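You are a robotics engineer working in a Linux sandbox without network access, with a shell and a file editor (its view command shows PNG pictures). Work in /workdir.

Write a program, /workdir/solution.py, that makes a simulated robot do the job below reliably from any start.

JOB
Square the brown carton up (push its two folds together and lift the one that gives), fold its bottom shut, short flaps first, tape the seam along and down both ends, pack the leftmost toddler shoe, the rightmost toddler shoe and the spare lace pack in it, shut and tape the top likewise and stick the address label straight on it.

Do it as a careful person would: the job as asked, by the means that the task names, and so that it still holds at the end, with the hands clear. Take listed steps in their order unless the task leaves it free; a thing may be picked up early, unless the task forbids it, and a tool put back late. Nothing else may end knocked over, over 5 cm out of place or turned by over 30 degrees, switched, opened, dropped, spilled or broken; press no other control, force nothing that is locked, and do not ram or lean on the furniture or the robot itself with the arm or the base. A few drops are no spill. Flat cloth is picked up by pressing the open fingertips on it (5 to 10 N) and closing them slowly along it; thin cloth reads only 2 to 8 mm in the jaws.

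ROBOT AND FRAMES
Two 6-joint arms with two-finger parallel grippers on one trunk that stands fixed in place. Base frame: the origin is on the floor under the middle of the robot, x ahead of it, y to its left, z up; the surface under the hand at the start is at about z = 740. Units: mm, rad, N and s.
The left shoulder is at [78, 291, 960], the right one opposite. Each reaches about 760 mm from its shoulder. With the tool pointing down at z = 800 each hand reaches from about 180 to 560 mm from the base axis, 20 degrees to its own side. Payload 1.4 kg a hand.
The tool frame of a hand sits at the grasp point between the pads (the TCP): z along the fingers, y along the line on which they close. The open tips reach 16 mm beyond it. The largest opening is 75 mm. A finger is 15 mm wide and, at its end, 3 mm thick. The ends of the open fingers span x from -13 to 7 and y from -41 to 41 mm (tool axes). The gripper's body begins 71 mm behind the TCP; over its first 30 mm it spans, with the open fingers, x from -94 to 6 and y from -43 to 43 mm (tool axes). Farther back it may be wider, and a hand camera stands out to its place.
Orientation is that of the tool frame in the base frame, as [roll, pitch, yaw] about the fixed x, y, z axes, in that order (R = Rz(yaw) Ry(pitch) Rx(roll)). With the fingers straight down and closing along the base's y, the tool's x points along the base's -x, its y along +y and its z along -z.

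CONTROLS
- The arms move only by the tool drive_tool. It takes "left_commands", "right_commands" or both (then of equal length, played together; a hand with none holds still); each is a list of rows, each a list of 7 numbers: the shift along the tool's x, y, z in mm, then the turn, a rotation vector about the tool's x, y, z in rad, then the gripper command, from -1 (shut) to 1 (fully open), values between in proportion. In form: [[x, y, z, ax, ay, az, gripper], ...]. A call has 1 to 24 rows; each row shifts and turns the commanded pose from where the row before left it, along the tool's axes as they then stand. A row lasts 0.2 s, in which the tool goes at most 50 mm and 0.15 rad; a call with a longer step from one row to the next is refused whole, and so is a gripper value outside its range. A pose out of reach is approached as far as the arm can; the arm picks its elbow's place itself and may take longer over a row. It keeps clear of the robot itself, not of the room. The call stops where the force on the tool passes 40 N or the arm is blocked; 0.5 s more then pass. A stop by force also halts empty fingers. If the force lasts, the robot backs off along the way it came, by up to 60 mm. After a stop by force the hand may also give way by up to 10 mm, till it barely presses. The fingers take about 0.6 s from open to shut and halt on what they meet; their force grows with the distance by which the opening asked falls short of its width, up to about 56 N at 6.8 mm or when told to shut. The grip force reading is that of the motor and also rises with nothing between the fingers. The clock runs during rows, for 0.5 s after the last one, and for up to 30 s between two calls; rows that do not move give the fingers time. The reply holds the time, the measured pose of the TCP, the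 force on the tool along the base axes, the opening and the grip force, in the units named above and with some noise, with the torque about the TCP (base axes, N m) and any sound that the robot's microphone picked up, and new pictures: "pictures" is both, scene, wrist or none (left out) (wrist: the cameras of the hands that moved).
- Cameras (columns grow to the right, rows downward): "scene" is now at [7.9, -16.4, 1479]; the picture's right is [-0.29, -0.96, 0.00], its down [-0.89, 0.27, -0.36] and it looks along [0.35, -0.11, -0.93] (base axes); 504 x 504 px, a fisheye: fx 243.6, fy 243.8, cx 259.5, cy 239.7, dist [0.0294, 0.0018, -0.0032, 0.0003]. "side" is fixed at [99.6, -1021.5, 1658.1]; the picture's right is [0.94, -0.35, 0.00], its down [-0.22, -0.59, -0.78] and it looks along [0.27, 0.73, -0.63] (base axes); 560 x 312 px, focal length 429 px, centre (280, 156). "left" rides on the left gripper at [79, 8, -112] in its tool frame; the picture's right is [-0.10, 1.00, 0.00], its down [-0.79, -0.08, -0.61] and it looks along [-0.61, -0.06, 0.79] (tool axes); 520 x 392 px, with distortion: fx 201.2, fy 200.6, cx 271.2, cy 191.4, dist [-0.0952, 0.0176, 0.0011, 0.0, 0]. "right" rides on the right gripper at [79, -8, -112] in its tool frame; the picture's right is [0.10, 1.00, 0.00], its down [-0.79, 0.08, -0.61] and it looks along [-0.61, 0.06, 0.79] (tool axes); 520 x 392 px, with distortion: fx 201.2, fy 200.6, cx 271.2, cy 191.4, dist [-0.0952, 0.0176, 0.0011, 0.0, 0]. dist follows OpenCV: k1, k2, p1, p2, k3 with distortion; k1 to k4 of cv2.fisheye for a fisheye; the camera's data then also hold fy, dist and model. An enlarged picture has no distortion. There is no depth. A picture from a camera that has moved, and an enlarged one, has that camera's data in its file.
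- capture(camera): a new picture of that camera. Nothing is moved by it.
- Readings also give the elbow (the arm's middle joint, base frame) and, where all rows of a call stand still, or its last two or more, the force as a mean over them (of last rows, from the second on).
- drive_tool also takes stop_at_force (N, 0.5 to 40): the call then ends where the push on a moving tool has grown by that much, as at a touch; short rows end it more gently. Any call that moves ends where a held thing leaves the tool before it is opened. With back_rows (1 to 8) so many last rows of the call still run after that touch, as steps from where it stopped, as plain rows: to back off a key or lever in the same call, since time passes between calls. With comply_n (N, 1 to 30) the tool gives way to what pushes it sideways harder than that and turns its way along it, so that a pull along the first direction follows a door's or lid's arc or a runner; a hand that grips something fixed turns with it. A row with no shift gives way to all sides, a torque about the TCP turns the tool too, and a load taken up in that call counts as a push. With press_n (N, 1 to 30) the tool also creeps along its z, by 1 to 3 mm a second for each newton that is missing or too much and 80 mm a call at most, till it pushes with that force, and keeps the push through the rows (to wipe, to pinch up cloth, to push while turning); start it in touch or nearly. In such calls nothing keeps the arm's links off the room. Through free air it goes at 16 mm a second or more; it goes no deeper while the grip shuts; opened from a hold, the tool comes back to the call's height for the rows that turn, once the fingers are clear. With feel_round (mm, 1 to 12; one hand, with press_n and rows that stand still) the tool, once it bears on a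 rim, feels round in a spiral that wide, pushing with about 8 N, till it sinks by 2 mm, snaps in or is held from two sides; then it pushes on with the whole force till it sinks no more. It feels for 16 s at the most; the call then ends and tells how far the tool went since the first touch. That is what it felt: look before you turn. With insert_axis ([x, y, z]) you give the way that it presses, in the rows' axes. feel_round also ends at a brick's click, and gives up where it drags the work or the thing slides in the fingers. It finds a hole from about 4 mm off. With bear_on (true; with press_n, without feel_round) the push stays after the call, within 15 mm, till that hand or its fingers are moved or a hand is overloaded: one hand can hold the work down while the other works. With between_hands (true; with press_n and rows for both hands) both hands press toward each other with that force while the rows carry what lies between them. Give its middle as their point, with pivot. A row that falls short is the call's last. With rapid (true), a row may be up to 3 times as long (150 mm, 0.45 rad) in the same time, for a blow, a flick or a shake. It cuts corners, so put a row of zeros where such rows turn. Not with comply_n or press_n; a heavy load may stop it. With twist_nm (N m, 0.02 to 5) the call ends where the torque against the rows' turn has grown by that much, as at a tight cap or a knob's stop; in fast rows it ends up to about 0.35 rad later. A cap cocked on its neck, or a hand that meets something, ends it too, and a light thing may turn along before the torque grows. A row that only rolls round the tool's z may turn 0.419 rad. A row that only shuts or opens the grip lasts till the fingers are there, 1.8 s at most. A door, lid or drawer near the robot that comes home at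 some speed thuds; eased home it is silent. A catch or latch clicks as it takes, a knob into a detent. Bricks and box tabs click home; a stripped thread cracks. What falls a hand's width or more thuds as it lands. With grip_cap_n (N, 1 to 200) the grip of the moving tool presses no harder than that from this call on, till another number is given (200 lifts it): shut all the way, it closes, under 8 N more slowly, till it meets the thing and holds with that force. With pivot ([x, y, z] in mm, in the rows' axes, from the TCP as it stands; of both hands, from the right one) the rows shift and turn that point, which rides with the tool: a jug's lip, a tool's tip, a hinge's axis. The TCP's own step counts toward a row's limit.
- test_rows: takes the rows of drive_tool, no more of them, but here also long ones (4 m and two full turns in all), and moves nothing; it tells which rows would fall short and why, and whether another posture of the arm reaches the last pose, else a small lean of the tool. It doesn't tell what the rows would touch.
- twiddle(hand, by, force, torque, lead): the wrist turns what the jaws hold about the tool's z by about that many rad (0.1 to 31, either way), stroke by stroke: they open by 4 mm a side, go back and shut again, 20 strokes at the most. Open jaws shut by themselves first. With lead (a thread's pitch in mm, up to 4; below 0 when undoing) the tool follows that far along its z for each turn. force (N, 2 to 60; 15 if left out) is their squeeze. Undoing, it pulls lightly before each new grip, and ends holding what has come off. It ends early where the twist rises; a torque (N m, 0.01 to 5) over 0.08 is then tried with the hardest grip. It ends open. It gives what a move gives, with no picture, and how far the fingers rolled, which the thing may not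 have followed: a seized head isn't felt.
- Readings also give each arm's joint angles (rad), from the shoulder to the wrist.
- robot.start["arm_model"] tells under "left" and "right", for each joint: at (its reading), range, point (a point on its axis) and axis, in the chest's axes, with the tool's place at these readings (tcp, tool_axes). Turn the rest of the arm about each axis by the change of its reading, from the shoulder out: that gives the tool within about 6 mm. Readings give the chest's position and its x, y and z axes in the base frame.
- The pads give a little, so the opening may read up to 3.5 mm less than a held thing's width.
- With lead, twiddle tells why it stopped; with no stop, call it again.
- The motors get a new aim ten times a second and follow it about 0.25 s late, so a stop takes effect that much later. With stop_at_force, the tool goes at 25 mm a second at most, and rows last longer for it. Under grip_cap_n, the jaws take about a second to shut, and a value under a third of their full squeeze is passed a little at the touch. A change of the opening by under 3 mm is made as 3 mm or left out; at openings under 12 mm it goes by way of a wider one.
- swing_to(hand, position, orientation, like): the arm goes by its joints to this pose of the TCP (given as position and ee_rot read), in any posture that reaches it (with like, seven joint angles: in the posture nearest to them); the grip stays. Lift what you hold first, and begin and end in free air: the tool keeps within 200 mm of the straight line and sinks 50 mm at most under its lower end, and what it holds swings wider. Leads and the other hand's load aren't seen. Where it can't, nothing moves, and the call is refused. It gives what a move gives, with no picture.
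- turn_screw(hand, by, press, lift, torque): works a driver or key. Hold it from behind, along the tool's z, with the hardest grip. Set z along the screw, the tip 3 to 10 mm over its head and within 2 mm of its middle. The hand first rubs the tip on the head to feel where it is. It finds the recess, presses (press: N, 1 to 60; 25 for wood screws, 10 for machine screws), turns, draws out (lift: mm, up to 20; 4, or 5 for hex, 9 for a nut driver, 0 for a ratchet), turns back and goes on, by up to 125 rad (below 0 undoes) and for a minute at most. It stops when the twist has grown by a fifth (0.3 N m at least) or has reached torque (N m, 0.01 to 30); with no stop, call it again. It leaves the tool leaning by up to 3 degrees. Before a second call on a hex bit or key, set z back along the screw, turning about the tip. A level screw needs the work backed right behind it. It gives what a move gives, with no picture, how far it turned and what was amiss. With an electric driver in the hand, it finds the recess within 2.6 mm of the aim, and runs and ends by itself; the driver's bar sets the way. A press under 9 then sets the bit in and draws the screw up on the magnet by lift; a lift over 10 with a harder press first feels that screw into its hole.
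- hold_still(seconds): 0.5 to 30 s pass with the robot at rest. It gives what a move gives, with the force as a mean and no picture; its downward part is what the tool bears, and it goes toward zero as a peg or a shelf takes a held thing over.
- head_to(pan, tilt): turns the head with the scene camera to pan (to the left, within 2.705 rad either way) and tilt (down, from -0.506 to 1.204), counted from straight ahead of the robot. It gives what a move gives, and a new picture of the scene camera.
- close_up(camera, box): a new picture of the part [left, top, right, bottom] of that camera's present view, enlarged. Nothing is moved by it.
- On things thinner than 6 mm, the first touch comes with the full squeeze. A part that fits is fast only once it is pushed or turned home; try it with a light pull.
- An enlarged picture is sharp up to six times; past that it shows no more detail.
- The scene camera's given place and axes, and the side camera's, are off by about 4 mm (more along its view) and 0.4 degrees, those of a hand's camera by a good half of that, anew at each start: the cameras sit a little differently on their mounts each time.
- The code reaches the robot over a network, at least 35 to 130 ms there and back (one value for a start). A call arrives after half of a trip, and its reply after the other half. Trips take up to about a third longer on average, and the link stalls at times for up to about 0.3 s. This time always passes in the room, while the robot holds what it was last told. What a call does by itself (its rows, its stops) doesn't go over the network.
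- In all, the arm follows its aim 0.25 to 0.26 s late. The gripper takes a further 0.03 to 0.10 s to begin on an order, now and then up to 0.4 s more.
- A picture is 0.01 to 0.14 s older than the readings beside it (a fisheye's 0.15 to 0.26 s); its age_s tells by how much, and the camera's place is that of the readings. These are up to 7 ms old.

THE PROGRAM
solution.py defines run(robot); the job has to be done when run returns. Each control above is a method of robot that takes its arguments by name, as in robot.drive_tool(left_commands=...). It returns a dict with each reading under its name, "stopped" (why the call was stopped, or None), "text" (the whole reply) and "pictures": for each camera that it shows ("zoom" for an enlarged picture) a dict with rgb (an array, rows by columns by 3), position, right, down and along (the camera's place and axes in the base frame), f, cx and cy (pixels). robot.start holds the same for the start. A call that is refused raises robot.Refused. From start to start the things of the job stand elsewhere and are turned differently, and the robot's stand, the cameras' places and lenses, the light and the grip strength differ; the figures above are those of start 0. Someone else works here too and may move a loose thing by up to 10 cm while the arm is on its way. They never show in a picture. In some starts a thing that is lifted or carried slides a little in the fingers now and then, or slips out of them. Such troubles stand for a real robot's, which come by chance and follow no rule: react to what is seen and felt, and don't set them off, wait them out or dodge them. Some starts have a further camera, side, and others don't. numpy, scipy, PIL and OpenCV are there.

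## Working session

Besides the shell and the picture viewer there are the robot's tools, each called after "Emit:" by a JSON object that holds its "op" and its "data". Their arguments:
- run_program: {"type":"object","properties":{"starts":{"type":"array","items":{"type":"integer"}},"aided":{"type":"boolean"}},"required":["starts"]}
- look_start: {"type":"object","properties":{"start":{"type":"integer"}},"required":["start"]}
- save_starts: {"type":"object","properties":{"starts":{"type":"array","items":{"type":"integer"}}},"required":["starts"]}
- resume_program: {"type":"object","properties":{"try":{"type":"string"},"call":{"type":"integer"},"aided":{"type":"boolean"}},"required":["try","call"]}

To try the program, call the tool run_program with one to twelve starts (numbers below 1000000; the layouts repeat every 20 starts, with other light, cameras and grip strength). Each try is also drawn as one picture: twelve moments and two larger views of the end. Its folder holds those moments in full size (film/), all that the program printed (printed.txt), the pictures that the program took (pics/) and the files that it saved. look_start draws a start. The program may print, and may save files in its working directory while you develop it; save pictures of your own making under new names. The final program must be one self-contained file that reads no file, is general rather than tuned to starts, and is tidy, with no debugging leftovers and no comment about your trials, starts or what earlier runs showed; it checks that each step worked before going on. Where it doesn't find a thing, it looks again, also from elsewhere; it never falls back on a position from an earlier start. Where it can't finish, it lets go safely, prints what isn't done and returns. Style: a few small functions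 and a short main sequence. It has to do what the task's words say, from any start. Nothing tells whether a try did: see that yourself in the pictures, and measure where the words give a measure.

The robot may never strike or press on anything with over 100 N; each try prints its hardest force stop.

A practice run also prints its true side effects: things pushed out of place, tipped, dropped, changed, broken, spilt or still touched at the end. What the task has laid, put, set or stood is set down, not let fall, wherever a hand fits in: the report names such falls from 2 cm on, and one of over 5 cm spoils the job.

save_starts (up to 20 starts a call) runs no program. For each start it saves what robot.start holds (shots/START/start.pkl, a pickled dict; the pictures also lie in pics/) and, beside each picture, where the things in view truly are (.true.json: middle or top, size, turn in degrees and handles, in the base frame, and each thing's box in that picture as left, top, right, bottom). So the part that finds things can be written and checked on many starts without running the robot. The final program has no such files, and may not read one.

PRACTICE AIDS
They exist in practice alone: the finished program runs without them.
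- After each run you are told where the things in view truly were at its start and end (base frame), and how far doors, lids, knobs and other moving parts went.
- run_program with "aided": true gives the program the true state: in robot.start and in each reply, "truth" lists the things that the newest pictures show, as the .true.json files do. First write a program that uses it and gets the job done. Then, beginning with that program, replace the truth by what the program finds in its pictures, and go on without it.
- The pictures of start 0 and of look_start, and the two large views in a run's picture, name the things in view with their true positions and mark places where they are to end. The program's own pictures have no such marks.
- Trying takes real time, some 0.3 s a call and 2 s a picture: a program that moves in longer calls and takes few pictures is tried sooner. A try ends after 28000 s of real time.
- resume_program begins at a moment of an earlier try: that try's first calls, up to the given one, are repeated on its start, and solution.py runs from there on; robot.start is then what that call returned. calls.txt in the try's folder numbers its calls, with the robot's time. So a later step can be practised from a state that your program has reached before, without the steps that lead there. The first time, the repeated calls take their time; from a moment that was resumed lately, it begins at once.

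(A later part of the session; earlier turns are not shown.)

```bash
cd /workdir; cat sol/b_see.py
```

```text
# ---------------------------------------------------------------- shapes
# A shape is a list of convex parts, each given by its points.

ON_SIDE, ON_FLAPS, ON_END, ON_BOTTOM = TABLE + vec(88, 136, 124, 54.5)      # heights of the middle of the carton
TOP = 54.5


def block(x0, x1, y0, y1, z0, z1):
    return grid([x0, x1], [y0, y1], [z0, z1])


def drum(x, y, radius, *heights):
    return np.array([vec(x, y, z) + radius * heading(deg) for z in heights for deg in range(0, 360, 20)])


def on_flap(side, deg, out, along=0, off=0):
    """A point on an upper flap that is folded in by deg, and the flap's outward normal."""
    short = abs(side[0])
    hinge = side * (120 if short else 85) + Z * (46.6 if short else 51)
    normal = side * cos(deg) + Z * sin(deg)
    return hinge + (Z * cos(deg) - side * sin(deg)) * out + vec(-side[1], side[0], 0) * along + normal * off, normal


def carton_shape(height, shear, flaps):
    """The walls, and the left, right, back and front flaps. The x axis runs along the seam, toward the right hand."""
    parts = []
    for side, deg in zip((-X, X, Y, -Y), flaps):
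        along = vec(122 * side[1], 87 * side[0], 0)
        hinge, tip = on_flap(side, 0, 0, 0, 3.5)[0], on_flap(side, deg, 86, 0, 3)[0]
        foot = hinge * [1, 1, 0] - Z * (TOP if height in (ON_END, ON_BOTTOM) else hinge[2] + 86)
        parts += [hinge + grid([-1, 0, 1], [0, 0.5, 1]) @ [along, end - hinge] for end in (foot, tip)]
    parts = np.array(parts) @ np.array([X, heading(90 - shear), Z])
    return parts @ spin(X, -90 * (height == ON_SIDE)) @ spin(Y, 90 * (height == ON_END))


# ---------------------------------------------------------------- pictures

MOUNTING = vec(4, 4, 8, 0.007, 0.007, 0.007)       # about how far off a camera sits, in mm and rad


def above(values, limit, blur):
    """1 well above a limit, -1 well below it."""
    return np.clip((values - limit) / blur, -1, 1)


class Picture:
    """Colours are logarithms, counted from the table's, so that shadows and colour casts drop out."""

    def __init__(self, data):
        self.told = vec(*data["position"]), Rotation.from_matrix(np.c_[data["right"], data["down"], data["along"]])
        self.focus, self.centre = vec(data["f"], data.get("fy", data["f"])), vec(data["cx"], data["cy"]) - 0.5
        self.fisheye, self.dist = data.get("model") == "fisheye", data.get("dist", np.zeros(4))
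        self.logs = 100 * np.log(cv2.GaussianBlur(data["rgb"].astype("float32"), (0, 0), 1) + 1.5)
        self.hidden = np.zeros(self.logs.shape[:2], bool)
        self.remount(np.zeros(6))

    def remount(self, error):
        eye, turn = self.told
        self.eye, self.axes = eye + turn.apply(error[:3]), (turn * Rotation.from_rotvec(error[3:])).as_matrix()

    def ride(self, hand, q, flaws, error):
        """Move a hand's camera from where the joint readings q put it to where it is on an arm with flaws."""
        (read, axes), (tcp, turn) = forward(hand, q)[:2], forward(hand, q, flaws)[:2]
        self.remount(error)
        self.eye, self.axes = tcp + turn @ axes.T @ (self.eye - read), turn @ axes.T @ self.axes

    def hits(self, sights, heights):
        """Where rays, given in the camera's axes, come down to these heights."""
        rays = sights @ self.axes.T
        return self.eye + rays * (heights - self.eye[2]) / rays[:, 2:]

    def table_colour(self, area):
        logs = self.sample(self.logs, area).reshape(-1, 3)
        logs = logs[logs[:, 1] > np.percentile(logs[logs[:, 1] > 0, 1], 80) - 70]
        warm = logs[:, 0] - logs[:, 2]
        level = np.percentile(warm, 25)
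        for _ in range(5):
            level = warm[abs(warm - level) < 4].mean()
        return logs[abs(warm - level) < 4].mean(0)

    def balance(self, table):
        red, green, blue = cv2.split(self.logs - table)
        self.warm, self.red, self.yellow, self.light = red - blue, red - green, green - blue, green

    def pixels(self, points):
        seen = (points - self.eye) @ self.axes
        off = np.linalg.norm(seen[..., :2], axis=-1, keepdims=True) + 1e-9
        r = np.arctan2(off, seen[..., 2:])
        r = r if self.fisheye else np.tan(r.clip(0, 1.3))
        return seen[..., :2] / off * r * (1 + self.dist[0] * r**2 + self.dist[1] * r**4) * self.focus + self.centre

    def sample(self, layer, points):
        return cv2.remap(layer.astype("float32"), self.pixels(points).astype("float32"), None, cv2.INTER_LINEAR)

    def cover(self, shape):
        mask = np.zeros(self.hidden.shape, "uint8")
        for part in shape:
            cv2.fillConvexPoly(mask, cv2.convexHull((self.pixels(part) * 16).astype("int32")), 1, shift=4)
        return mask

    def judge(self, looks):
        """How much each pixel speaks for a thing; what the robot may hide doesn't speak against it."""
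        evidence = looks(self)
        return np.where(self.hidden, evidence.clip(0), evidence).astype("float32")

    def fit(self, looks, shape, start, steps, trust=0):
        """Vary a shape's numbers till it covers what looks like the thing; tell them, and how well it does.
        A step away from the start has to gain more than `trust` pixels."""
        evidence, free = self.judge(looks), np.zeros(len(start))

        def loss(free):
            return trust * free @ free - np.vdot(evidence, self.cover(shape(*start + free * steps)))
        for size in (1, -0.5, 0.2):
            simplex = np.r_[[free], free + size * np.eye(len(free))]
            free = minimize(loss, free, method="Nelder-Mead", options={"initial_simplex": simplex, "xatol": 0.03, "fatol": 50}).x
        mask = self.cover(shape(*start + free * steps))
        inside, rim = evidence[mask > 0], evidence[cv2.dilate(mask, np.ones((21, 21))) > mask]
        return start + free * steps, inside.clip(0).sum() / (abs(inside).sum() + rim.clip(0).sum() + 0.1 * mask.sum() + 1)


def like_carton(p):
    return np.minimum.reduce([above(p.warm, 32, 8), above(p.red, 13, 4), -above(p.warm, 92, 10).clip(0) + 1])


def like_shoe(p):
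    busy = cv2.blur(np.minimum(abs(cv2.Laplacian(p.light, -1, ksize=3)), 20), (15, 15))
    return np.minimum.reduce([above(p.warm, 6, 3), -above(cv2.blur(p.warm, (15, 15)), 36, 6), above(busy, 5, 1)])


def like_pack(p):
    return np.minimum(-above(p.red, -22, 6), above(p.yellow, -15, 5))


def like_label(p):
    return np.minimum(above(p.light - cv2.erode(p.light, np.ones((61, 61))), 110, 20), -above(abs(p.warm - 8), 16, 4))


def like_paper(p):
    return -above(p.warm, 32, 8)


def like_red(p):
    return above(p.red - p.yellow, 35, 15)


def like_tape(p):
    return np.minimum(above(p.yellow, 47, 8), above(p.red, 30, 6))


# A thing's frame is on the table under its middle, with x along it.
Kind = namedtuple("Kind", "name looks shape period")
FOLD = 205                                   # from the flat carton's middle to either fold
FLAT = Kind("flat carton", like_carton, [block(-FOLD, FOLD, -136, 136, 2, 11)], 180)
SHOE = Kind("shoe", like_shoe, [np.r_[drum(-50, 0, 21, 3, 20), drum(22, 0, 27, 3, 20), drum(52, 0, 19, 8, 25),
                                      drum(-55, 0, 13, 56), drum(-5, 0, 12, 60)]], 180)
PACK = Kind("lace pack", like_pack, [block(-37.5, 37.5, -22.5, 22.5, 0, 28)], 180)
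LABEL = Kind("label", like_label, [block(-57, 57, -38, 38, 75, 75)], 180)
STUCK = Kind("stuck label", like_paper, [block(-57, 57, -38, 38, 2 * TOP, 2 * TOP)], 180)
GUN = Kind("tape gun", like_red, [drum(35, 10, 37, 56), block(-153, -25, -28.5, -6.5, 14, 44)], 360)
FEEDER = block(-33, 87, -59, 59, 0, 75)
WHOLE_GUN = [drum(35, 10, 53, -25, 25), GUN.shape[1] - 29 * Z, block(80, 153, -60, -42, -25, 25)]

CELL = 4
MAP = grid(range(-160, 900, CELL), range(-800, 560, CELL), [TABLE]).reshape(265, 340, 3)


def cells(points):
    return ((points - MAP[0, 0])[..., 1::-1] / CELL).round().astype("int32")


def search(picture, kind, allowed):
    """The place on the table where a thing stands out best from what is round it."""
    height = np.concatenate(kind.shape)[:, 2].mean()
    plan, found = picture.sample(picture.judge(kind.looks), MAP + Z * height), []
    half = int(abs(np.concatenate(kind.shape)[:, :2]).max() * 1.2) // CELL + 6
    for deg in range(0, kind.period, 10):
        mask = np.zeros((2 * half + 1,) * 2, "float32")
        for part in kind.shape:
            cv2.fillConvexPoly(mask, cv2.convexHull(cells(part @ spin(Z, -deg) + MAP[half, half])), 1)
        rim = cv2.dilate(mask, np.ones((9, 9))) - cv2.dilate(mask, np.ones((3, 3)))
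        score = cv2.filter2D(plan, -1, mask / mask.sum() - 0.6 * rim / rim.sum()) - 9 * ~allowed
        found.append((score.max(), *MAP.reshape(-1, 3)[score.argmax(), :2], deg))
    return max(found)


def locate(picture, kind, near, within, count=1):
    """The frames of up to so many things of a kind."""
    allowed, found = np.linalg.norm((MAP - near)[..., :2], axis=2) < within, []
    for _ in range(count):
        score, x, y, deg = search(picture, kind, allowed)
        usual = -100 if kind is FLAT else bearing(vec(x, y, 0) - SHOULDER["left"])
        (x, y, deg), match = picture.fit(kind.looks, lambda x, y, deg: [Frame(x, y, TABLE, deg).at(p) for p in kind.shape],
                                         vec(x, y, usual + wrap(deg - usual, kind.period)), vec(10, 10, 6))
        thing = Frame(x, y, TABLE, deg)
        shown = min(np.average(picture.judge(kind.looks) > 0, weights=picture.cover([thing.at(p)]) + 1e-9) for p in kind.shape)
        seen(kind.name, picture, thing, score, match * (shown > 0.33))
        if score * match > 0.38 and shown > 0.33:
            found.append(thing)
            allowed &= np.linalg.norm(found[-1].local(MAP)[..., :2] / [110, 45], axis=2) > 1
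    return found


def fit_carton(picture, guess, flaps, turns=(0,)):
    """A frame for the carton, with its shear, its flaps' angles and how well it matches."""
    height = guess.origin[2]

    def shape(x, y, deg, shear=0, *angles):
        return Frame(x, y, height, deg).at(carton_shape(height, shear, angles or flaps))
    rough = [picture.fit(like_carton, shape, vec(*guess.origin[:2], guess.deg + turn), vec(30, 30, 12)) for turn in turns]
    start = vec(*max(rough, key=lambda fit: fit[1])[0], 0, *flaps)
    fit, match = picture.fit(like_carton, shape, start, vec(6, 6, 3, 5, 12, 12, 12, 12), trust=25)
    box = Frame(*fit[:2], height, wrap(fit[2] + 60, 180) - 60)
    box.shear, box.flaps, box.match = fit[3], fit[4:], match
    seen("carton", picture, box, 1, match)
    return box


def mounting_error(picture):
    """How the head's camera truly sits, from the edges of the plate that the arms stand on."""
    front, side, top = PLATE_CORNER
    points = np.r_[grid([-75, front], range(-410, 411, 20), [top]), grid(range(-65, 156, 6), [-side, side], [top])]
    points = points[picture.sample(picture.hidden, points[None])[0] == 0]
    outward, offsets = np.where(abs(points[:, 1:2]) == side, Y, X), np.arange(-22, 22, 0.5)
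    profiles = picture.sample(np.exp(picture.logs / 100), points[:, None] + outward[:, None] * offsets[:, None])
    contrast = np.linalg.norm(cv2.GaussianBlur(np.gradient(profiles, axis=1), (21, 1), 4), axis=2)
    sights = (points + outward * offsets[contrast.argmax(1), None] - picture.eye) @ picture.axes

    def misfit(error):
        picture.remount(error * MOUNTING)
        return np.r_[((picture.hits(sights, top) - points) * outward).sum(1), 1.5 * error]
    return least_squares(misfit, np.zeros(6), loss="soft_l1").x * MOUNTING


def table_corner(picture, things):
    """The frame of the table's near left corner, with x along the wall. Wall and floor are a little redder than it."""
    plain = cv2.erode(np.uint8((abs(picture.red - 4) < 9) & (picture.light > -100)), np.ones((7, 7)))
    redness, step = np.where(plain, picture.red.clip(-2, 4) + 9, np.nan), np.repeat([[-1.0, 0, 1]], [5, 3, 5], axis=1)
    offsets, found = grid(range(-400, 400, 4), range(-400, 400, 4), [0]).reshape(200, 200, 3), []
    for deg in range(-75, 16):
        middle = Frame(500, 150, TABLE, deg)
        plan = middle.at(offsets)
        red = picture.sample(redness, plan)
        red[(red < 7) | (plan[..., 0] < 200)] = np.nan
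        wall, front = (np.nan_to_num(correlate(red, kernel)) for kernel in (step, -step.T))
        score = (wall - 3)[::-1].cumsum(0)[::-1] + front.cumsum(1)
        for thing in middle.local(things):
            score[(offsets[..., 0] > thing[0] - 25) | (offsets[..., 1] < thing[1] + 25)] = -np.inf
        found.append((score.max(), *plan.reshape(-1, 3)[score.argmax()], deg))
    return Frame(*max(found)[1:])


def flat_edges(picture, flat, within):
    """Points of the flat carton's rim, their outward ways, and the rays in which a picture shows them."""
    rim = np.r_[grid([-FOLD, FOLD], range(-120, 121, 15), [10]), grid(range(-190, 191, 20), [-136, 136], [11])]
    points, outward = flat.at(rim), np.trunc(rim / [FOLD, 136, 99]) @ flat.turn.T
    points[((picture.eye - points) * outward).sum(1) > 0, 2] = TABLE + 3
    offsets, step = np.arange(-within, within), np.repeat([[1, -1]], 9, axis=1) / 18
    profiles = picture.sample(picture.judge(like_carton) * ~picture.hidden, points[:, None] + outward[:, None] * offsets[:, None])
    contrast = cv2.filter2D(profiles, -1, step)
    sights = (points + outward * (offsets[contrast.argmax(1), None] - 0.5) - picture.eye) @ picture.axes
    return [values[contrast.max(1) > 0.75] for values in (points, outward, sights)]


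def arm_flaws(hand, flat, views):
    """An arm's flaws and its camera's mounting error, from (picture, readings) of the flat carton,
    and the part of its rim that fits them."""
    likely, free = vec(1, 1, 0.7, 3, 3, 3, 10, 10, 10, 2.5, 2.5, *MOUNTING * 0.55), np.zeros(17)

    def misfit(free):
        gaps = []
        for (picture, q), (points, outward, sights) in zip(views, edges):
            picture.ride(hand, q, *np.split(free * likely, [11]))
            gaps += [*((picture.hits(sights, points[:, 2:]) - points) * outward).sum(1)]
        return np.r_[np.arcsinh(np.array(gaps) / 1.5), 2 * free]
    for within in (75, 35, 20):
        edges = [flat_edges(picture, flat, within) for picture, _ in views]
        free = least_squares(misfit, free, ftol=1e-4).x
    return *np.split(free * likely, [11]), np.mean(abs(misfit(free)) < 1.7)


class Eyes:
    def __init__(self, arms):
        self.arms = arms
        self.turn_head(0)
        self.table = self.head.table_colour(MAP[105:205, 90:240])
        self.errors = {"scene": mounting_error(self.head), "left": np.zeros(6), "right": np.zeros(6)}
        self.turn_head(-0.25)
        self.tables = {hand: [] for hand in SIDE}
        self.corner = self.leaflet = self.clear = self.box = self.flaps = None
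        self.places = {}        # where the things of each kind were last seen

    def turn_head(self, pan):
        self.head = Picture(self.arms.call("head_to", pan=pan, tilt=1.15)["pictures"]["scene"])
        self.head.hidden = self.head.cover(self.robot_shape()[1:]) > 0

    def robot_shape(self):
        parts, girth = [block(-75, 170, -435, 435, 810, 860)], drum(0, 0, 50, -35, 35)
        for arm in (self.arms.left, self.arms.right):
            joints = forward(arm.hand, arm.angles, arm.flaws)[2]
            chain = [joints[0] - 70 * Z, *joints[1:5], arm.place(-25 * Z), arm.place(HAND_CORNERS[0]), joints[4]]
            parts += [np.r_[one + girth, other + girth] for one, other in zip(chain, chain[1:])]
        return parts

    def look(self, point, half):
        u, v = self.head.pixels(point).clip(half, len(self.head.logs) - half).astype(int).tolist()
        reply = self.arms.call("close_up", camera="scene", box=[u - half, v - half, u + half, v + half])
        picture = Picture(reply["pictures"]["zoom"])
        picture.remount(self.errors["scene"])
        picture.balance(self.table)
        picture.hidden = picture.cover(self.robot_shape()) > 0
        return picture

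    def find(self, kind, near, within, count=1):
        """Things of a kind, as the head sees them."""
        return locate(self.look(near, int(min(45 + within / 5, 125))), kind, near, within, count)

    def peek(self, hand, near):
        picture = Picture(self.arms.call("capture", camera=hand)["pictures"][hand])
        picture.ride(hand, self.arms[hand].angles, self.arms[hand].flaws, self.errors[hand])
        self.tables[hand].append(picture.table_colour(near * [1, 1, 0] + patch(-150, 300, -300, 300, TABLE)[None]))
        picture.balance(np.median(self.tables[hand], axis=0))
        picture.hidden = picture.light < -90
        return picture

    def carton_from(self, hand):
        """The carton's frame as a hand that is close to it sees it."""
        box, picture = self.box, self.peek(hand, self.box.origin)
        shape = carton_shape(box.origin[2], box.shear, box.flaps)
        by, match = picture.fit(like_carton, lambda *by: box.moved(*by).at(shape), NIL, vec(6, 6, 6), trust=25)
        seen("near", picture, by, 1, match)
        if match < 0.66 or np.linalg.norm(by) > 35:
            raise Trouble("the carton isn't where it was")
        return box.moved(*by)

    def survey(self):
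        """Find where the table ends and where the leaflet stands."""
        things = np.array([thing.origin for kind in (SHOE, PACK, LABEL) for thing in self.places[kind.name]])
        self.corner = table_corner(self.look(vec(480, 100, TABLE), 115), things)
        print("   corner", *self.corner.origin.round(), self.corner.deg)
        WALLS[:] = [self.corner]
        picture = self.look(vec(580, -330, TABLE), 120)
        paper = (abs(picture.warm - 13) < 9) & (picture.light > 0) & ~picture.hidden
        self.leaflet = cv2.blur(picture.sample(paper, MAP), (9, 9)) > 0.42
        self.chart()

    def chart(self):
        """Map how far each place of the table is from the leaflet and the things."""
        taken = self.leaflet.astype("uint8")
        for kind, shape in ((SHOE, SHOE.shape), (PACK, PACK.shape), (LABEL, [FEEDER]), (GUN, WHOLE_GUN)):
            for part in (thing.at(part) for thing in self.places[kind.name] for part in shape):
                cv2.fillConvexPoly(taken, cv2.convexHull(cells(part)), 1)
        self.clear = CELL * (cv2.distanceTransform(1 - taken, cv2.DIST_L2, 5) - cv2.distanceTransform(taken, cv2.DIST_L2, 5))

    def room(self, points):
        columns, rows = cells(points).T
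        return self.clear[rows, columns].min()

    def support(self, points):
        """How far points are from the table's front edge."""
        return self.corner.local(points)[..., 0].min()

    def carton(self, flaps=None):
        """The squared carton's frame."""
        self.flaps = flaps or self.flaps
        for half, turns in ((95, [0]), (130, [-35, 0, 35])):
            box = fit_carton(self.look(self.box.origin + 30 * Z, half), self.box, self.flaps, turns)
            if box.match > 0.66:
                self.box = box
                return box
        raise Trouble("the carton isn't as it should be")

    def roller(self):
        """Where the roller of the gun in the right hand is."""
        arm = self.arms.right

        def place(points, along, across, deg):
            return arm.tcp + (in_hand(points + vec(along, 0, across)) @ spin(Y, deg)) @ arm.turn.T
        picture = self.look(arm.place(in_hand(NIL)), 80)
        picture.hidden &= picture.warm < 12
        slip, match = picture.fit(lambda p: np.maximum(like_red(p), like_tape(p)), lambda *e: [place(p, *e) for p in WHOLE_GUN],
                                  NIL, vec(6, 6, 3), trust=40)
        seen("roller", picture, place(ROLLER, *slip), 1, match)
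        if match < 0.45:
            raise Trouble("the tape gun isn't in the hand as it should be")
        return place(ROLLER, *slip)

    def tape_on(self, points):
        """The part of these points of the carton that has tape on it."""
        picture = self.look(self.box.at(points).mean(0), 65)
        tape = picture.sample(like_tape(picture), self.box.at(points)[None]) > 0
        print("   tape", "".join(".#"[int(t)] for t in tape[0, ::2]) if 0 < tape.mean() < 1 else tape.mean())
        return tape.mean()


def seen(*what):
    pass
```

```bash
cd /workdir; cat sol/c_flat.py sol/f_pack.py
```

```text
# ---------------------------------------------------------------- the flat carton

UPRIGHT = tool(-Z, -Y)
FLAT_AREA = patch(-FOLD, FOLD, -136, 136)
FOLD_HANDS = patch(-FOLD - 92, -FOLD, 0, 80), patch(FOLD, FOLD + 34, -15, 40)      # the room that they need
VIEWS = {       # places of a hand's camera, and the side of the hand that it is on
    "left": [(240, 50, 1000, -120), (330, 150, 1000, 150), (420, 150, 1000, 90), (420, -50, 1000, 30),
             (240, -150, 1060, 0), (330, 150, 1000, 30), (240, -50, 1000, 120)],
    "right": [(500, -250, 1000, 60), (240, -350, 1060, 30), (240, -350, 1000, 120), (240, -50, 1000, 150),
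              (240, -50, 1060, -30), (240, -350, 1060, -60), (420, -350, 1000, -90)]}


def at_rest(hand, swing=0):
    out = heading(swing)
    return Goal(SHOULDER[hand] + (175 + abs(swing)) * out + 70 * Z, tool(slant(out, 10), -out))


REST = {"left": at_rest("left"), "right": at_rest("right", -65)}


def rest_hands(arms, hands=SIDE):
    """Hands up, and out of the head's view."""
    rest = {hand: REST[hand] for hand in hands if np.linalg.norm(arms[hand].place() - REST[hand].point) > 30}
    low = {hand: Z * (930 - arms[hand].place()[2]) for hand in rest if arms[hand].place()[2] < 920}
    if low:
        arms.shift(30, **low)
    if rest:
        arms.travel(rest)
    arms.regain()


def look_for(arms, eyes, kind, count=1):
    """Things of a kind: seen by the head, or else by a hand's camera from several sides."""
    hand = "right" if kind is GUN else "left"
    middle, within = (vec(280, -480, TABLE), 380) if kind is GUN else (vec(450, -20, TABLE), 500)
    found = eyes.find(kind, middle, within, count)
    for swing in (-65, -30, 0, -90) if kind is GUN else (-30, 30, 0):
        if len(found) == count:
            break
        arms.travel({hand: at_rest(hand, swing)})
        found = eyes.find(kind, middle, within, count)
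        if len(found) < count:
            found = locate(eyes.peek(hand, arms[hand].tcp * [1, 1, 0] + vec(*100 * heading(swing)[:2], TABLE)), kind, middle, within, count)
    if len(found) < count:
        raise Trouble(f"the {kind.name} can't be found")
    eyes.places[kind.name] = sorted(found, key=lambda thing: -thing.origin[1])
    return eyes.places[kind.name][0]


def look_round(arms, eyes):
    rest_hands(arms)
    for kind, count in ((SHOE, 2), (PACK, 1), (LABEL, 1), (GUN, 1)):
        look_for(arms, eyes, kind, count)
    eyes.survey()


def calibrate(arms, eyes, hand):
    """Learn where a hand truly is by its readings, from its views of the flat carton."""
    rest_hands(arms)
    arm, flat, views = arms[hand], look_for(arms, eyes, FLAT), []
    for *eye, side in VIEWS[hand]:
        turn = tool(vec(360, -170, TABLE) - eye, heading(side)) @ spin(Y, 22)
        arms.move({hand: Goal(vec(*eye), turn, 75, NIL, HAND_CORNERS[0])}, speed=45, wait=2)
        views.append((eyes.peek(hand, flat.origin), arm.angles))
    arms.move({hand: REST[hand]}, speed=45)
    flaws, error, fitting = arm_flaws(hand, flat, views)
    print("  ", hand, *flaws.round(1), "%.2f" % fitting)
    if fitting < 0.5 or flat.apart(look_for(arms, eyes, FLAT)) > 8:
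        raise Trouble(f"the views of the {hand} hand don't agree")
    arm.flaws, eyes.errors[hand] = flaws, error


def squaring_spot(eyes, flat):
    """Where the flat carton, square to the robot, and the hands at its folds have room."""
    def cost(spot):
        rooms = (*[eyes.room(spot.at(area)) for area in (FLAT_AREA, *FOLD_HANDS)], spot.origin[0] - 302,
                 eyes.support(spot.at(vec(-FOLD - 15, 0, 0))) + 5,
                 min(eyes.room(flat.toward(spot, part).at(FLAT_AREA)) for part in np.linspace(0.15, 1, 7)))
        return flat.apart(spot) + sum(max(0, 20 - room)**2 for room in rooms) / 2
    return min((Frame(x, y, TABLE, -90) for x, y in grid(range(316, 401, 8), range(-330, -60, 8))), key=cost)


def slide_flat(arms, flat, end):
    """Press a fingertip of each hand on the flat carton, far apart, and take it along."""
    places = patch(-FOLD + 25, FOLD - 25, -110, 110, 10)
    places = places[np.minimum(flat.at(places), end.at(places))[:, 0] > 280]
    across = flat.toward(end, 0.5).at(places)[:, 1]

    def tips(part, up, press=0, drag=0):
        step = {}
        for hand, k in SIDE.items():
            point = places[np.argmax(k * across)] + up * Z
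            way = flat.toward(end, part + 0.1).at(point) - flat.toward(end, part - 0.1).at(point)
            push = drag * way / (np.linalg.norm(way) + 1) - Z * press
            step[hand] = Goal(flat.toward(end, part).at(point), tool(slant(X, 4), -X), 0, push)
        return step
    arms.travel(tips(0, 90))
    arms.settle(tips(0, 15))
    arms.move(tips(0, 0), tips(0, 0, 5), speed=6, wait=1)
    arms.move(*[tips(part, 0, 5, 3.5) for part in np.linspace(0.2, 1, 5)], speed=10, wait=2)
    arms.move(tips(1, 0), tips(1, 30), speed=10)


def lay_out(arms, eyes):
    """Bring the flat carton to where there is room to square it up."""
    spot = None
    for _ in range(7):
        rest_hands(arms)
        flat = look_for(arms, eyes, FLAT)
        spot = spot or squaring_spot(eyes, flat)
        if flat.apart(spot) < 20 and flat.at(FLAT_AREA)[:, 0].min() > 170:
            return flat
        slide_flat(arms, flat, flat.toward(spot, 1 / np.ceil(flat.apart(spot) / 130)))
    raise Trouble("the flat carton doesn't come free")


def fold_stop(flat, point, lean, push=NIL):
    """The left fingertip as a stop at the left fold."""
    return flat.goal(point, tool(slant(X, lean), -Y), 0, push, 16 * Z)


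def clamp_folds(arms, flat):
    """Set a fingertip on the table beside each fold, and push the carton against the left one."""
    def tips(up, press, gap=25, push=0):
        return {"left": fold_stop(flat, vec(-FOLD - 15, 0, up), 37, push * X - press * Z),
                "right": flat.goal(vec(FOLD - 2 + gap, 0, up + 16), UPRIGHT, 0, -push * X - press * Z * 0.7, NIL)}
    arms.travel(tips(100, 0))
    arms.settle(tips(15, 0))
    arms.move(tips(0, 0), tips(0, 3.5), speed=5, wait=1)
    arms.move(tips(0, 3.5, -29), tips(0, 3.5, -23, 9), speed=5, wait=2)
    if abs(span(arms) - 2 * FOLD + 3) > 20:
        raise Trouble("the fingertips aren't at the folds")
    return flat.moved(-23, 0, 0)


def span(arms):
    return np.linalg.norm(arms.left.place(16 * Z) - arms.right.place(16 * Z))


def square_up(arms, eyes):
    """Push the folds together, lift the right one over its dead point and bend the creases well past square."""
    flat = clamp_folds(arms, lay_out(arms, eyes))
    stop, start, width = flat.local(arms.left.place(16 * Z)), flat.local(arms.right.tcp), span(arms)

    def corner(deg, slid):
        return start + vec(170 * (cos(deg) - 1) + slid - 5, 0, 170 * sin(deg) - 2)

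    def hold(deg, slid, push):
        return fold_stop(flat, stop + (vec(slid, 0, 6) if slid else 0), np.clip(deg - 60, 37, 52), push * X - Z * (0 if slid else 2))

    def lift(deg, slid, push, jaw=0):
        below = 14 + 0.3 * np.clip(deg - 25, 0, 30)
        point = corner(deg, slid) + vec(1 + 0.28 * below + jaw / 2, 0, 16 - below)
        return {"left": hold(deg, slid, push),
                "right": flat.goal(point, UPRIGHT, jaw, -push * unit(corner(deg, 0) - stop - 13 * Z), NIL)}

    def fork(deg, push, slid=70, out=0, drag=0):
        turn = tool(slant(X, deg / 2 - 90), -Y)
        depth = 25 * cos(deg / 2) / sin(deg / 2) - 16 - out
        return {"right": flat.goal(corner(deg, slid) + turn[:, 2] * depth, turn, 50, turn[:, 2] * push - X * drag, NIL)}
    for most in (16.5, 18.5, 20.5, 23):
        arms.move(lift(8, 0, 12), lift(8, 0, most), speed=6, wait=7)
        arms.move(lift(15, 0, 12), lift(25, 0, 8), lift(40, 0, 5), speed=6)
        print("   span", most, span(arms) - width)
        if span(arms) < width - 10:
            break
    if not 10 < width - span(arms) < 42:
        arms.move(lift(0, 0, 5), speed=6)
        raise Trouble("the carton doesn't open")
    arms.move(*[lift(deg, 0, push) for deg, push in ((60, 3), (80, 2))], speed=8)
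    arms.move(lift(80, 1, 1), lift(80, 70, 1), lift(90, 70, 1, 25), lift(100, 70, 1, 50), speed=10, wait=1)
    leaning = tool(slant(X, -40), -Y)
    arms.move({"right": flat.goal(corner(100, 70) + vec(6, 0, 6), leaning, 50, NIL, vec(0, 25, 16))}, speed=8, wait=1)
    arms.move(*[{**fork(deg, 2), "left": hold(deg, 70, 2)} for deg in (100, 113)], speed=8, wait=1)
    arms.shift(12, left=flat.turn @ vec(-130, 0, 200))
    slid = 70 - np.clip(-258 - flat.origin[1], 0, 80)
    arms.move(fork(125, 3), fork(135, 3), fork(143, 3), speed=8, wait=10)
    arms.move(fork(136, 2, slid, drag=min(2, (70 - slid) / 10)), speed=8, wait=2)
    arms.move(*[fork(deg, 0, slid, out) for deg, out in ((130, 0), (115, 0), (100, 5), (90, 15), (90, 60))], speed=8)
    rest_hands(arms)
    eyes.box = flat.moved(slid - 85, 0, ON_SIDE - TABLE)
    if abs(eyes.carton(OPEN).shear) > 20:
        raise Trouble("the carton doesn't stay square")


# ---------------------------------------------------------------- packing

Grasp = namedtuple("Grasp", "height squeeze tilts end")
GRASPS = {SHOE.name: Grasp(30, 25, (28, 36, 44), vec(-40, 0, 12)), PACK.name: Grasp(23, 16, (40, 44, 25, 10), vec(-22, 0, 0))}
FLOOR = -46.5


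def at_thing(thing, kind, tilt, up=0, jaw=None):
    return {"left": thing.goal(Z * (GRASPS[kind.name].height + up), aslant(tilt, 0, 180), jaw, NIL, NIL)}


def best_tilt(kind, *places):
    """The tilt of the left hand that suits these places of a thing best, and how far it still has to lean."""
    return min((max(3, *[lean("left", at_thing(place, kind, tilt)["left"]) for place in places]), rank, tilt)
               for rank, tilt in enumerate(GRASPS[kind.name].tilts))[::-2]


def take(arms, eyes, kind, tilt, off=NIL):
    """Grip the leftmost thing of a kind, so far off its middle."""
    def above(thing, up):
        return at_thing(thing.moved(*off - tilt * X), kind, tilt, 72 + up, 75)
    thing = come_over(arms, eyes, "left", kind, above)
    arms.move(at_thing(thing.moved(*off), kind, tilt), speed=10, trim=2)
    if not 30 < arms.grip("left", 0, GRASPS[kind.name].squeeze) < 58:
        raise Trouble(f"the left hand missed the {kind.name}")
    return unit((SHOULDER["left"] - thing.origin) * [1, 1, 0])


def fetch(arms, eyes, kind):
    """Take a far thing by its near end and draw it into reach."""
    nearer = take(arms, eyes, kind, 48, GRASPS[kind.name].end)
    arms.shift(10, left=45 * nearer + 6 * Z)
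    arms.shift(6, left=-6 * Z)
    arms.grip("left", 70)
    arms.shift(20, left=30 * nearer + 90 * Z)
    rest_hands(arms)
    look_for(arms, eyes, kind, len(eyes.places[kind.name]))


def pack(arms, eyes, kind, x, y, up=0):
    """Lower a thing through the middle of the opening, then aside and against the right wall."""
    box = eyes.carton()
    for _ in range(3):
        if best_tilt(kind, eyes.places[kind.name][0])[1] > 12:
            fetch(arms, eyes, kind)
    tilt = best_tilt(kind, eyes.places[kind.name][0], box.moved(x, y, FLOOR + up), box.moved(x, 0, FLOOR + 150))[0]
    nearer = take(arms, eyes, kind, tilt)
    arms.left.load, arms.left.source = (NIL, 0.8), arms.left.goal
    arms.shift(15, left=70 * Z)
    arms.shift(25, left=145 * Z + 70 * nearer)

    def at(x, y, up):
        return at_thing(box.moved(x, y, FLOOR), kind, tilt, up)
    arms.travel(at(25, 0, 205), 30)
    arms.settle(at(25, 0, 200))
    arms.move(at(25, 0, 165), at(x, 0, 150), at(x, 0, 74), at(x + 6, y, 72), speed=10, trim=2)
    arms.move(at(x + 6, y, up - 3), speed=8, wait=1, trim=2)
    if arms.left.opening < 20 or arms.left.miss()[2] < -22:
        raise Trouble(f"the {kind.name} hasn't gone into the carton")
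    log("pack", tilt, arms.left.opening, arms.left.miss())
    arms.left.load, arms.left.source = (NIL, 0), None
    arms.grip("left", arms.left.opening + 14)
    eyes.places[kind.name].pop(0)
    eyes.chart()
    arms.move(at(x, y, 60), at(x, 0, 85), at(x, 0, 200), speed=15)
    rest_hands(arms)
    spy("packed")
```

```bash
cd /workdir; cat sol/d_box.py
```

```text
# ---------------------------------------------------------------- turning the carton
# A carton's frame is at the middle of its walls, with x along the seam toward the right hand.

OPEN, AJAR, SHUT = (0, 0, 0, 0), (90, 90, 45, 45), (90, 90, 90, 90)       # the upper flaps' angles
STATIONS = [(430, -180, -48), (445, -140, -45), (410, -210, -51), (455, -105, -41), (390, -235, -55),
            (375, -255, -58), (415, -150, -48), (425, -85, -44)]      # where both arms reach all round the carton, best first
LOW_STATIONS = [(460, -190, -56), (425, -200, -64), (400, -240, -66), (495, -115, -52), (400, -165, -72),
                (365, -265, -72), (520, -100, -41)]   # where a level hand at the top flaps clears the robot


def station(eyes, z, spots=STATIONS):
    """Where the carton has room to be folded and taped."""
    def room(spot):
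        lane = patch(-200, 240 if z == ON_BOTTOM else 215, -40, 40)
        return min(eyes.room(spot.at(patch(-124, 124, -89, 89))) - 25, eyes.room(spot.at(lane)), 25)
    return max((Frame(x, y, z, deg) for x, y, deg in spots), key=room)


def packing_spot(eyes):
    def room(spot):
        corners = spot.at(patch(-124, 124, -89, 89))
        return min(eyes.room(corners), corners[:, 0].min() - 140, eyes.support(corners) + 65, 65)
    return max((station(eyes, ON_FLAPS).moved(-70, -aside, ON_BOTTOM - ON_FLAPS) for aside in (0, 15, 30, 45, 60)), key=room)


def turn_on_end(arms, eyes):
    """Lift the carton between two finger pads near its upper left edge, so that it swings a quarter turn."""
    box, spot = eyes.carton(SHUT), station(eyes, ON_END).moved(22, -5, 0)
    start, end = box.moved(-98, 0, 20), spot.moved(20, 0, 96)
    turns = {"left": spin(Y, -60) @ tool(slant(-Y, 54), -X), "right": tool(slant(Y, 52), -X)}

    def axle(part, height=None, push=7.5, gap=0):
        frame = start.toward(end, part)
        up = TABLE + height - frame.origin[2] if height else 0
        return {hand: frame.goal(vec(0, k * (88 + gap), up), turns[hand], 75, push * vec(0, -k, 0.08), vec(-3, 37.5 * k, 16))
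                for hand, k in SIDE.items()}
    arms.travel(axle(0, 280, 0, 40))
    arms.settle(axle(0, None, 0, 20))
    arms.move(axle(0, None, 0), axle(0), speed=6, wait=2)
    spy("turn")
    arms.move(axle(0.2, 205), axle(0.3, 245), axle(0.5, 284), speed=8, wait=6)
    spy("turn")
    arms.move(axle(0.6, 258), axle(1), speed=6, wait=2)
    spy("turn")
    arms.move(axle(1, None, 0), axle(1, None, 0, 10), axle(1, 245, 0, 25), speed=8)
    arms.move(axle(1, 290, 0, 40))
    rest_hands(arms)
    eyes.box = spot
    eyes.carton(OPEN)
    if eyes.tape_on(patch(-120, -60, -8, 8, 124)) > 0.5:
        eyes.box = station(eyes, ON_FLAPS)
        raise Trouble("the carton hasn't swung round")


def turn_on_bottom(arms, eyes):
    """Take the carton by its uppermost flap, turn its opening up and set it down where it is to be packed."""
    box, spot = eyes.carton(), packing_spot(eyes)

    def hold(frame, tipped, up, back=0, jaw=0):
        tip, turn = spin(Y, tipped - 90), tool(slant(Y, 48), -Y)
        height = TABLE + TOP * sin(tipped) + 124 * cos(tipped) + up
        return {"right": Frame(*frame.origin[:2], height, frame.deg).goal(
            tip @ (on_flap(X, 0, 64, off=1.75)[0] - turn[:, 2] * back), tip @ turn, jaw, NIL, NIL)}
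    arms.travel(hold(box, 0, 45, 75, 66))
    arms.settle(hold(box, 0, 0, 65, 66))
    arms.move(hold(box, 0, 0, 0, 66), speed=8, trim=3)
    if not 1.2 < arms.grip("right", 0) < 9:
        raise Trouble("the right hand missed the flap")
    spy("turn")
    arms.right.load = NIL, 0.7
    arms.move(*[hold(box.toward(spot, tipped / 90), tipped, 14) for tipped in range(0, 91, 15)], speed=14)
    arms.right.load = NIL, 0
    arms.move(hold(spot, 90, -4), speed=6, wait=1)
    spy("turn")
    arms.grip("right", 50)
    arms.move(hold(spot, 90, 70, jaw=50), speed=15)
    rest_hands(arms)
    eyes.box = spot
    eyes.carton()


def stand_up(arms, eyes):
    """Take the lying carton by its upper bottom flap, turn its bottom up and stand it on its station."""
    tube, spot = eyes.carton(), station(eyes, ON_FLAPS)

    def hold(frame, tipped, flare, up, back=0, jaw=0):
        tip, inward = spin(X, -tipped), vec(0, cos(flare), -sin(flare))
        fingers = inward * cos(54) + X * sin(54)
        height = TABLE + 136 * sin(tipped) + 88 * cos(tipped) + up
        return {"left": Frame(*frame.origin[:2], height, frame.deg).goal(
            tip @ (vec(-48, -113, 86) - fingers * back), tip @ tool(fingers, inward), jaw, NIL, NIL)}
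    arms.travel(hold(tube, 0, 35, 55, 70, 62))
    arms.settle(hold(tube, 0, 35, -18, 70, 62))
    arms.move(hold(tube, 0, 35, 2, -3, 62), speed=8, trim=3)
    arms.move(hold(tube, 0, 35, 14), speed=8, wait=3)
    if not 1.2 < arms.left.opening < 9:
        raise Trouble("the left hand missed the flap")
    arms.left.load = NIL, 1.1
    clear = tube.moved(0, 25, 0)
    arms.move(*[hold(clear, tipped, 8, 22) for tipped in (18, 30)], speed=15)
    arms.move(*[hold(clear.toward(spot, part), tipped, 8, 22)
                for tipped, part in ((45, 0), (60, 0.1), (75, 0.3), (90, 0.6), (90, 1))], speed=15)
    arms.left.load = NIL, 0
    arms.move(hold(spot, 90, 6, -6), speed=6, wait=1)
    arms.grip("left", 62)
    arms.move(hold(spot, 90, 6, 100, jaw=62), speed=15)
    rest_hands(arms)
    eyes.box = spot
    eyes.carton()


# ---------------------------------------------------------------- flaps

TO_SQUARE, PAST_SQUARE = [-24, 0, 16, 35, 55, 75, 90], [108, 126, 144, 158]


def aslant(along, across, camera):
    """A tool that points down, by so many degrees along the seam and across it."""
    return tool(vec(sin(along) / cos(along), sin(across) / cos(across), -1), heading(camera))


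def creasing(deg):
    return np.interp(deg, [0, 14, 160], [0, 4.6, 6])


# A folder tells for each angle of a short flap: the hand, the flap's side, the tool's axes, the place along
# the flap and the force.

def left_folder(deg):
    return "left", -X, aslant(np.interp(deg, [0, 90, 130, 158], [42, 40, 28, 15]), 0, 180), 0, creasing(deg)


def right_folder(deg):
    knots = [5, -12, -20, -8], [28, 24, 22, 12], [-75, -62, -52, -55]
    return "right", X, aslant(*[np.interp(deg, [0, 90, 130, 158], k) for k in knots]), 0, creasing(deg)


def keeper(deg):
    return "right", X, aslant(4, 0, -147), -42, max(0, deg - 45) / 10


def folding(arms, box, folders, deg, push=1, up=0):
    """A hand that folds nothing holds the carton where it is, against the other's push."""
    step = {}
    for hand, side, turn, along, force in (folder(deg) for folder in folders):
        point, normal = on_flap(side, deg, 66, along, 6.5)
        step[hand] = box.goal(point + up * Z, turn, 0, -normal * push * force)
        against = -(step[hand].push + push * arms[hand].trim) * [1, 1, 0]
    return {hand: step.get(hand) or arms[hand].goal._replace(push=against) for hand in SIDE}


def fold(arms, box, folders, stops):
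    arms.travel(folding(arms, box, folders, stops[0] - 4, 0, 60))
    arms.settle(folding(arms, box, folders, stops[0], 0), within=4)
    for last, deg in zip(stops, stops[1:]):
        arms.move(*[folding(arms, box, folders, d) for d in ((last + deg) / 2, deg)], speed=10, trim=6, wait=8 * (deg > 155))
        for _ in range(3):
            if deg < 60 and max(np.linalg.norm(arms[hand].miss()) for hand in SIDE) > 7:
                arms.move(folding(arms, box, folders, deg), speed=10, trim=6)
        log("fold", deg, *[(h[0], (arms[h].miss() @ box.turn).round(), ((arms[h].goal.push + arms[h].trim) @ box.turn).round(1)) for h in SIDE])
    spy("box")


def let_spring(arms, box, folders, deg):
    steps = [folding(arms, box, folders, d, 0) for d in range(deg - 20, 20, -20)]
    arms.move(*steps, folding(arms, box, folders, 30, 0, 55), speed=15)


def wall_stop(box, gap=0, up=0):
    """The left hand's open fingertips against the left wall."""
    return {"left": box.goal(vec(-127 - gap, 0, 25 + up), aslant(42, 0, 180), 66)}


def pinch(box, up=-6, jaw=None, push=NIL):
    """The right hand at the right flap."""
    turn = tool(slant(Y, 35), -Y)
    return {"right": box.goal(on_flap(X, 0, 72, off=1.75)[0] - turn[:, 2] * up, turn, jaw, push, NIL)}


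def lead(arms, box, spot):
    """Take the open carton by its right flap and slide it to a spot."""
    arms.travel(pinch(box, 80, 60))
    arms.settle(pinch(box, 50))
    arms.move(pinch(box), speed=12, wait=1, trim=3)
    if not 1.2 < arms.grip("right", 0) < 9:
        raise Trouble("the right hand missed the flap")
    arms.move(*[pinch(box.toward(spot, part)) for part in np.linspace(0.2, 1, 5)], speed=10, wait=1)


def let_go_of_flap(arms, box):
    arms.grip("right", 50)
    arms.move(pinch(box, 70), speed=15)


def wedge_square(arms, box, spot):
    """With the right flap held, draw the walls square and fold the left flap in, where it keeps them so."""
    def wedge(frame, deg, force, up=0):
        point, normal = on_flap(-X, deg, 70, -25, 3.5)
        return {"left": frame.goal(point + up * Z, tool(slant(X, 24), Y), 40, -normal * force, vec(-3, -20, 16)),
                **pinch(spot, push=normal * force * [1, 1, 0])}
    arms.travel(wedge(box, -15, 0, 70))
    arms.settle({"left": wedge(box, -15, 0, 35)["left"]})
    arms.move(wedge(box, -15, 0), wedge(box, 0, 0), wedge(box, 10, 2), wedge(spot, 14, 2), wedge(spot, 30, 3),
              wedge(spot, 52, 4), speed=8)
    arms.move(wedge(spot, 30, 0), wedge(spot, 10, 0), wedge(spot, 10, 0, 50), speed=15)


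def fold_left_flap(arms, eyes):
    spot = station(eyes, eyes.box.origin[2])
    lead(arms, eyes.carton(), spot)
    eyes.box = spot
    if spot.origin[2] == ON_FLAPS:
        wedge_square(arms, eyes.carton(), spot)
    box = eyes.carton()
    fold(arms, box, [left_folder], TO_SQUARE + PAST_SQUARE)
    let_spring(arms, box, [left_folder], 158)
    let_go_of_flap(arms, box)


def fold_right_flap(arms, eyes):
    box = eyes.carton((90, 0, 0, 0))
    arms.travel(wall_stop(box, 35, 135))
    arms.settle(wall_stop(box, 25))
    arms.move(wall_stop(box), speed=8)
    fold(arms, box, [right_folder], TO_SQUARE + [96])
    let_spring(arms, box, [right_folder], 96)
    arms.move(wall_stop(box, 30), wall_stop(box, 35, 135))
    if box.origin[2] == ON_FLAPS:
        fold(arms, box, [left_folder, right_folder], [35, 65, 90] + PAST_SQUARE)
        let_spring(arms, box, [left_folder, right_folder], 158)
    rest_hands(arms)
    eyes.flaps = (90, 70, 0, 0)


def flap_end(box, side, deg, back=0, jaw=None, press=0):
    """The level left hand at the left end of a long flap."""
    point, hinge = (on_flap(side, deg, out, 0, 1.75)[0] for out in (67, 0))
    turn = tool(X + 0.18 * unit(hinge - point) - 0.1 * Z * (box.origin[2] < 850), hinge - point)
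    return {"left": box.goal(point - 104 * X - back * turn[:, 2], turn, jaw, -press * Z, NIL)}


def steer(arms, eyes, side, deg, spots):
    """Take a long flap by its end and slide the carton to its station. Tell where that is by the hand's readings."""
    held, spot = eyes.carton(), station(eyes, eyes.box.origin[2], spots)
    arms.travel(flap_end(held.moved(0, 0, 45), side, deg, 70, 56))
    arms.settle(flap_end(held, side, deg, 55))
    arms.move(flap_end(held, side, deg), speed=10, wait=1, trim=3)
    if not 1.2 < arms.grip("left", 0) < 9:
        raise Trouble("the left hand missed the flap")
    for _ in range(3):
        box, last = eyes.carton(), held
        if box.apart(spot) < 12:
            break
        held = Frame(*spot.at(box.local(held.origin)), held.deg + spot.deg - box.deg)
        arms.move(*[flap_end(last.toward(held, part), side, deg) for part in (0.3, 0.7, 1)], speed=10, wait=1)
    return held


def let_go_of_end(arms, held, side, deg):
    arms.grip("left", 36)
    arms.move(flap_end(held, side, deg, 55), flap_end(held.moved(0, 0, 45), side, deg, 70), speed=15)


def roll_flap(arms, eyes, side, keep=False):
    """The light carton would tip under a push, so the hand turns the flap while it bears down.
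    With keep, the right flap is held down meanwhile: over the goods it can't be bent far enough to stay so."""
    held = steer(arms, eyes, side, 0, LOW_STATIONS if eyes.box.origin[2] == ON_BOTTOM else STATIONS)
    if keep:
        fold(arms, eyes.box, [keeper], TO_SQUARE[3:] + [97])
    arms.move(*[flap_end(held, side, deg, press=6) for deg in (0, 15, 30, 45, 60, 75, 89)], speed=8, wait=12)
    spy("box")
    log("roll", arms.left.miss() @ held.turn, arms.left.opening)
    if keep:
        arms.shift(right=130 * Z)
    arms.move(flap_end(held, side, 65, press=4), flap_end(held, side, 46), speed=10)
    let_go_of_end(arms, held, side, 46)
    rest_hands(arms)
    eyes.flaps = AJAR if side[1] < 0 else (90, 90, 45, 0)


def straddle(box, up, press=0):
    """The left hand's open fingertips on both long flaps."""
    return {"left": box.goal(vec(-65, 0, TOP + up), tool(slant(X, 28 + up / 8), -X), 72, -press * Z, vec(4, 0, 16))}


def hold_shut(arms, eyes):
    box = eyes.carton()
    arms.move(straddle(box, 95), speed=40)
    arms.settle(straddle(box, 76))
    box = eyes.carton_from("left")
    arms.settle(straddle(box, 68))
    for up, press in ((45, 2), (30, 8), (12, 14), (0, 18), (0, 20)):
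        arms.move(straddle(box, up, press), speed=6, trim=5)
    if eyes.carton(SHUT).flaps[2:].min() < 75 or abs(arms.left.miss()[2]) > 15:
        raise Trouble("the long flaps aren't held shut")


def spy(tag):
    pass


def log(*words):
    print(*words, file=open("log.txt", "a"))
```

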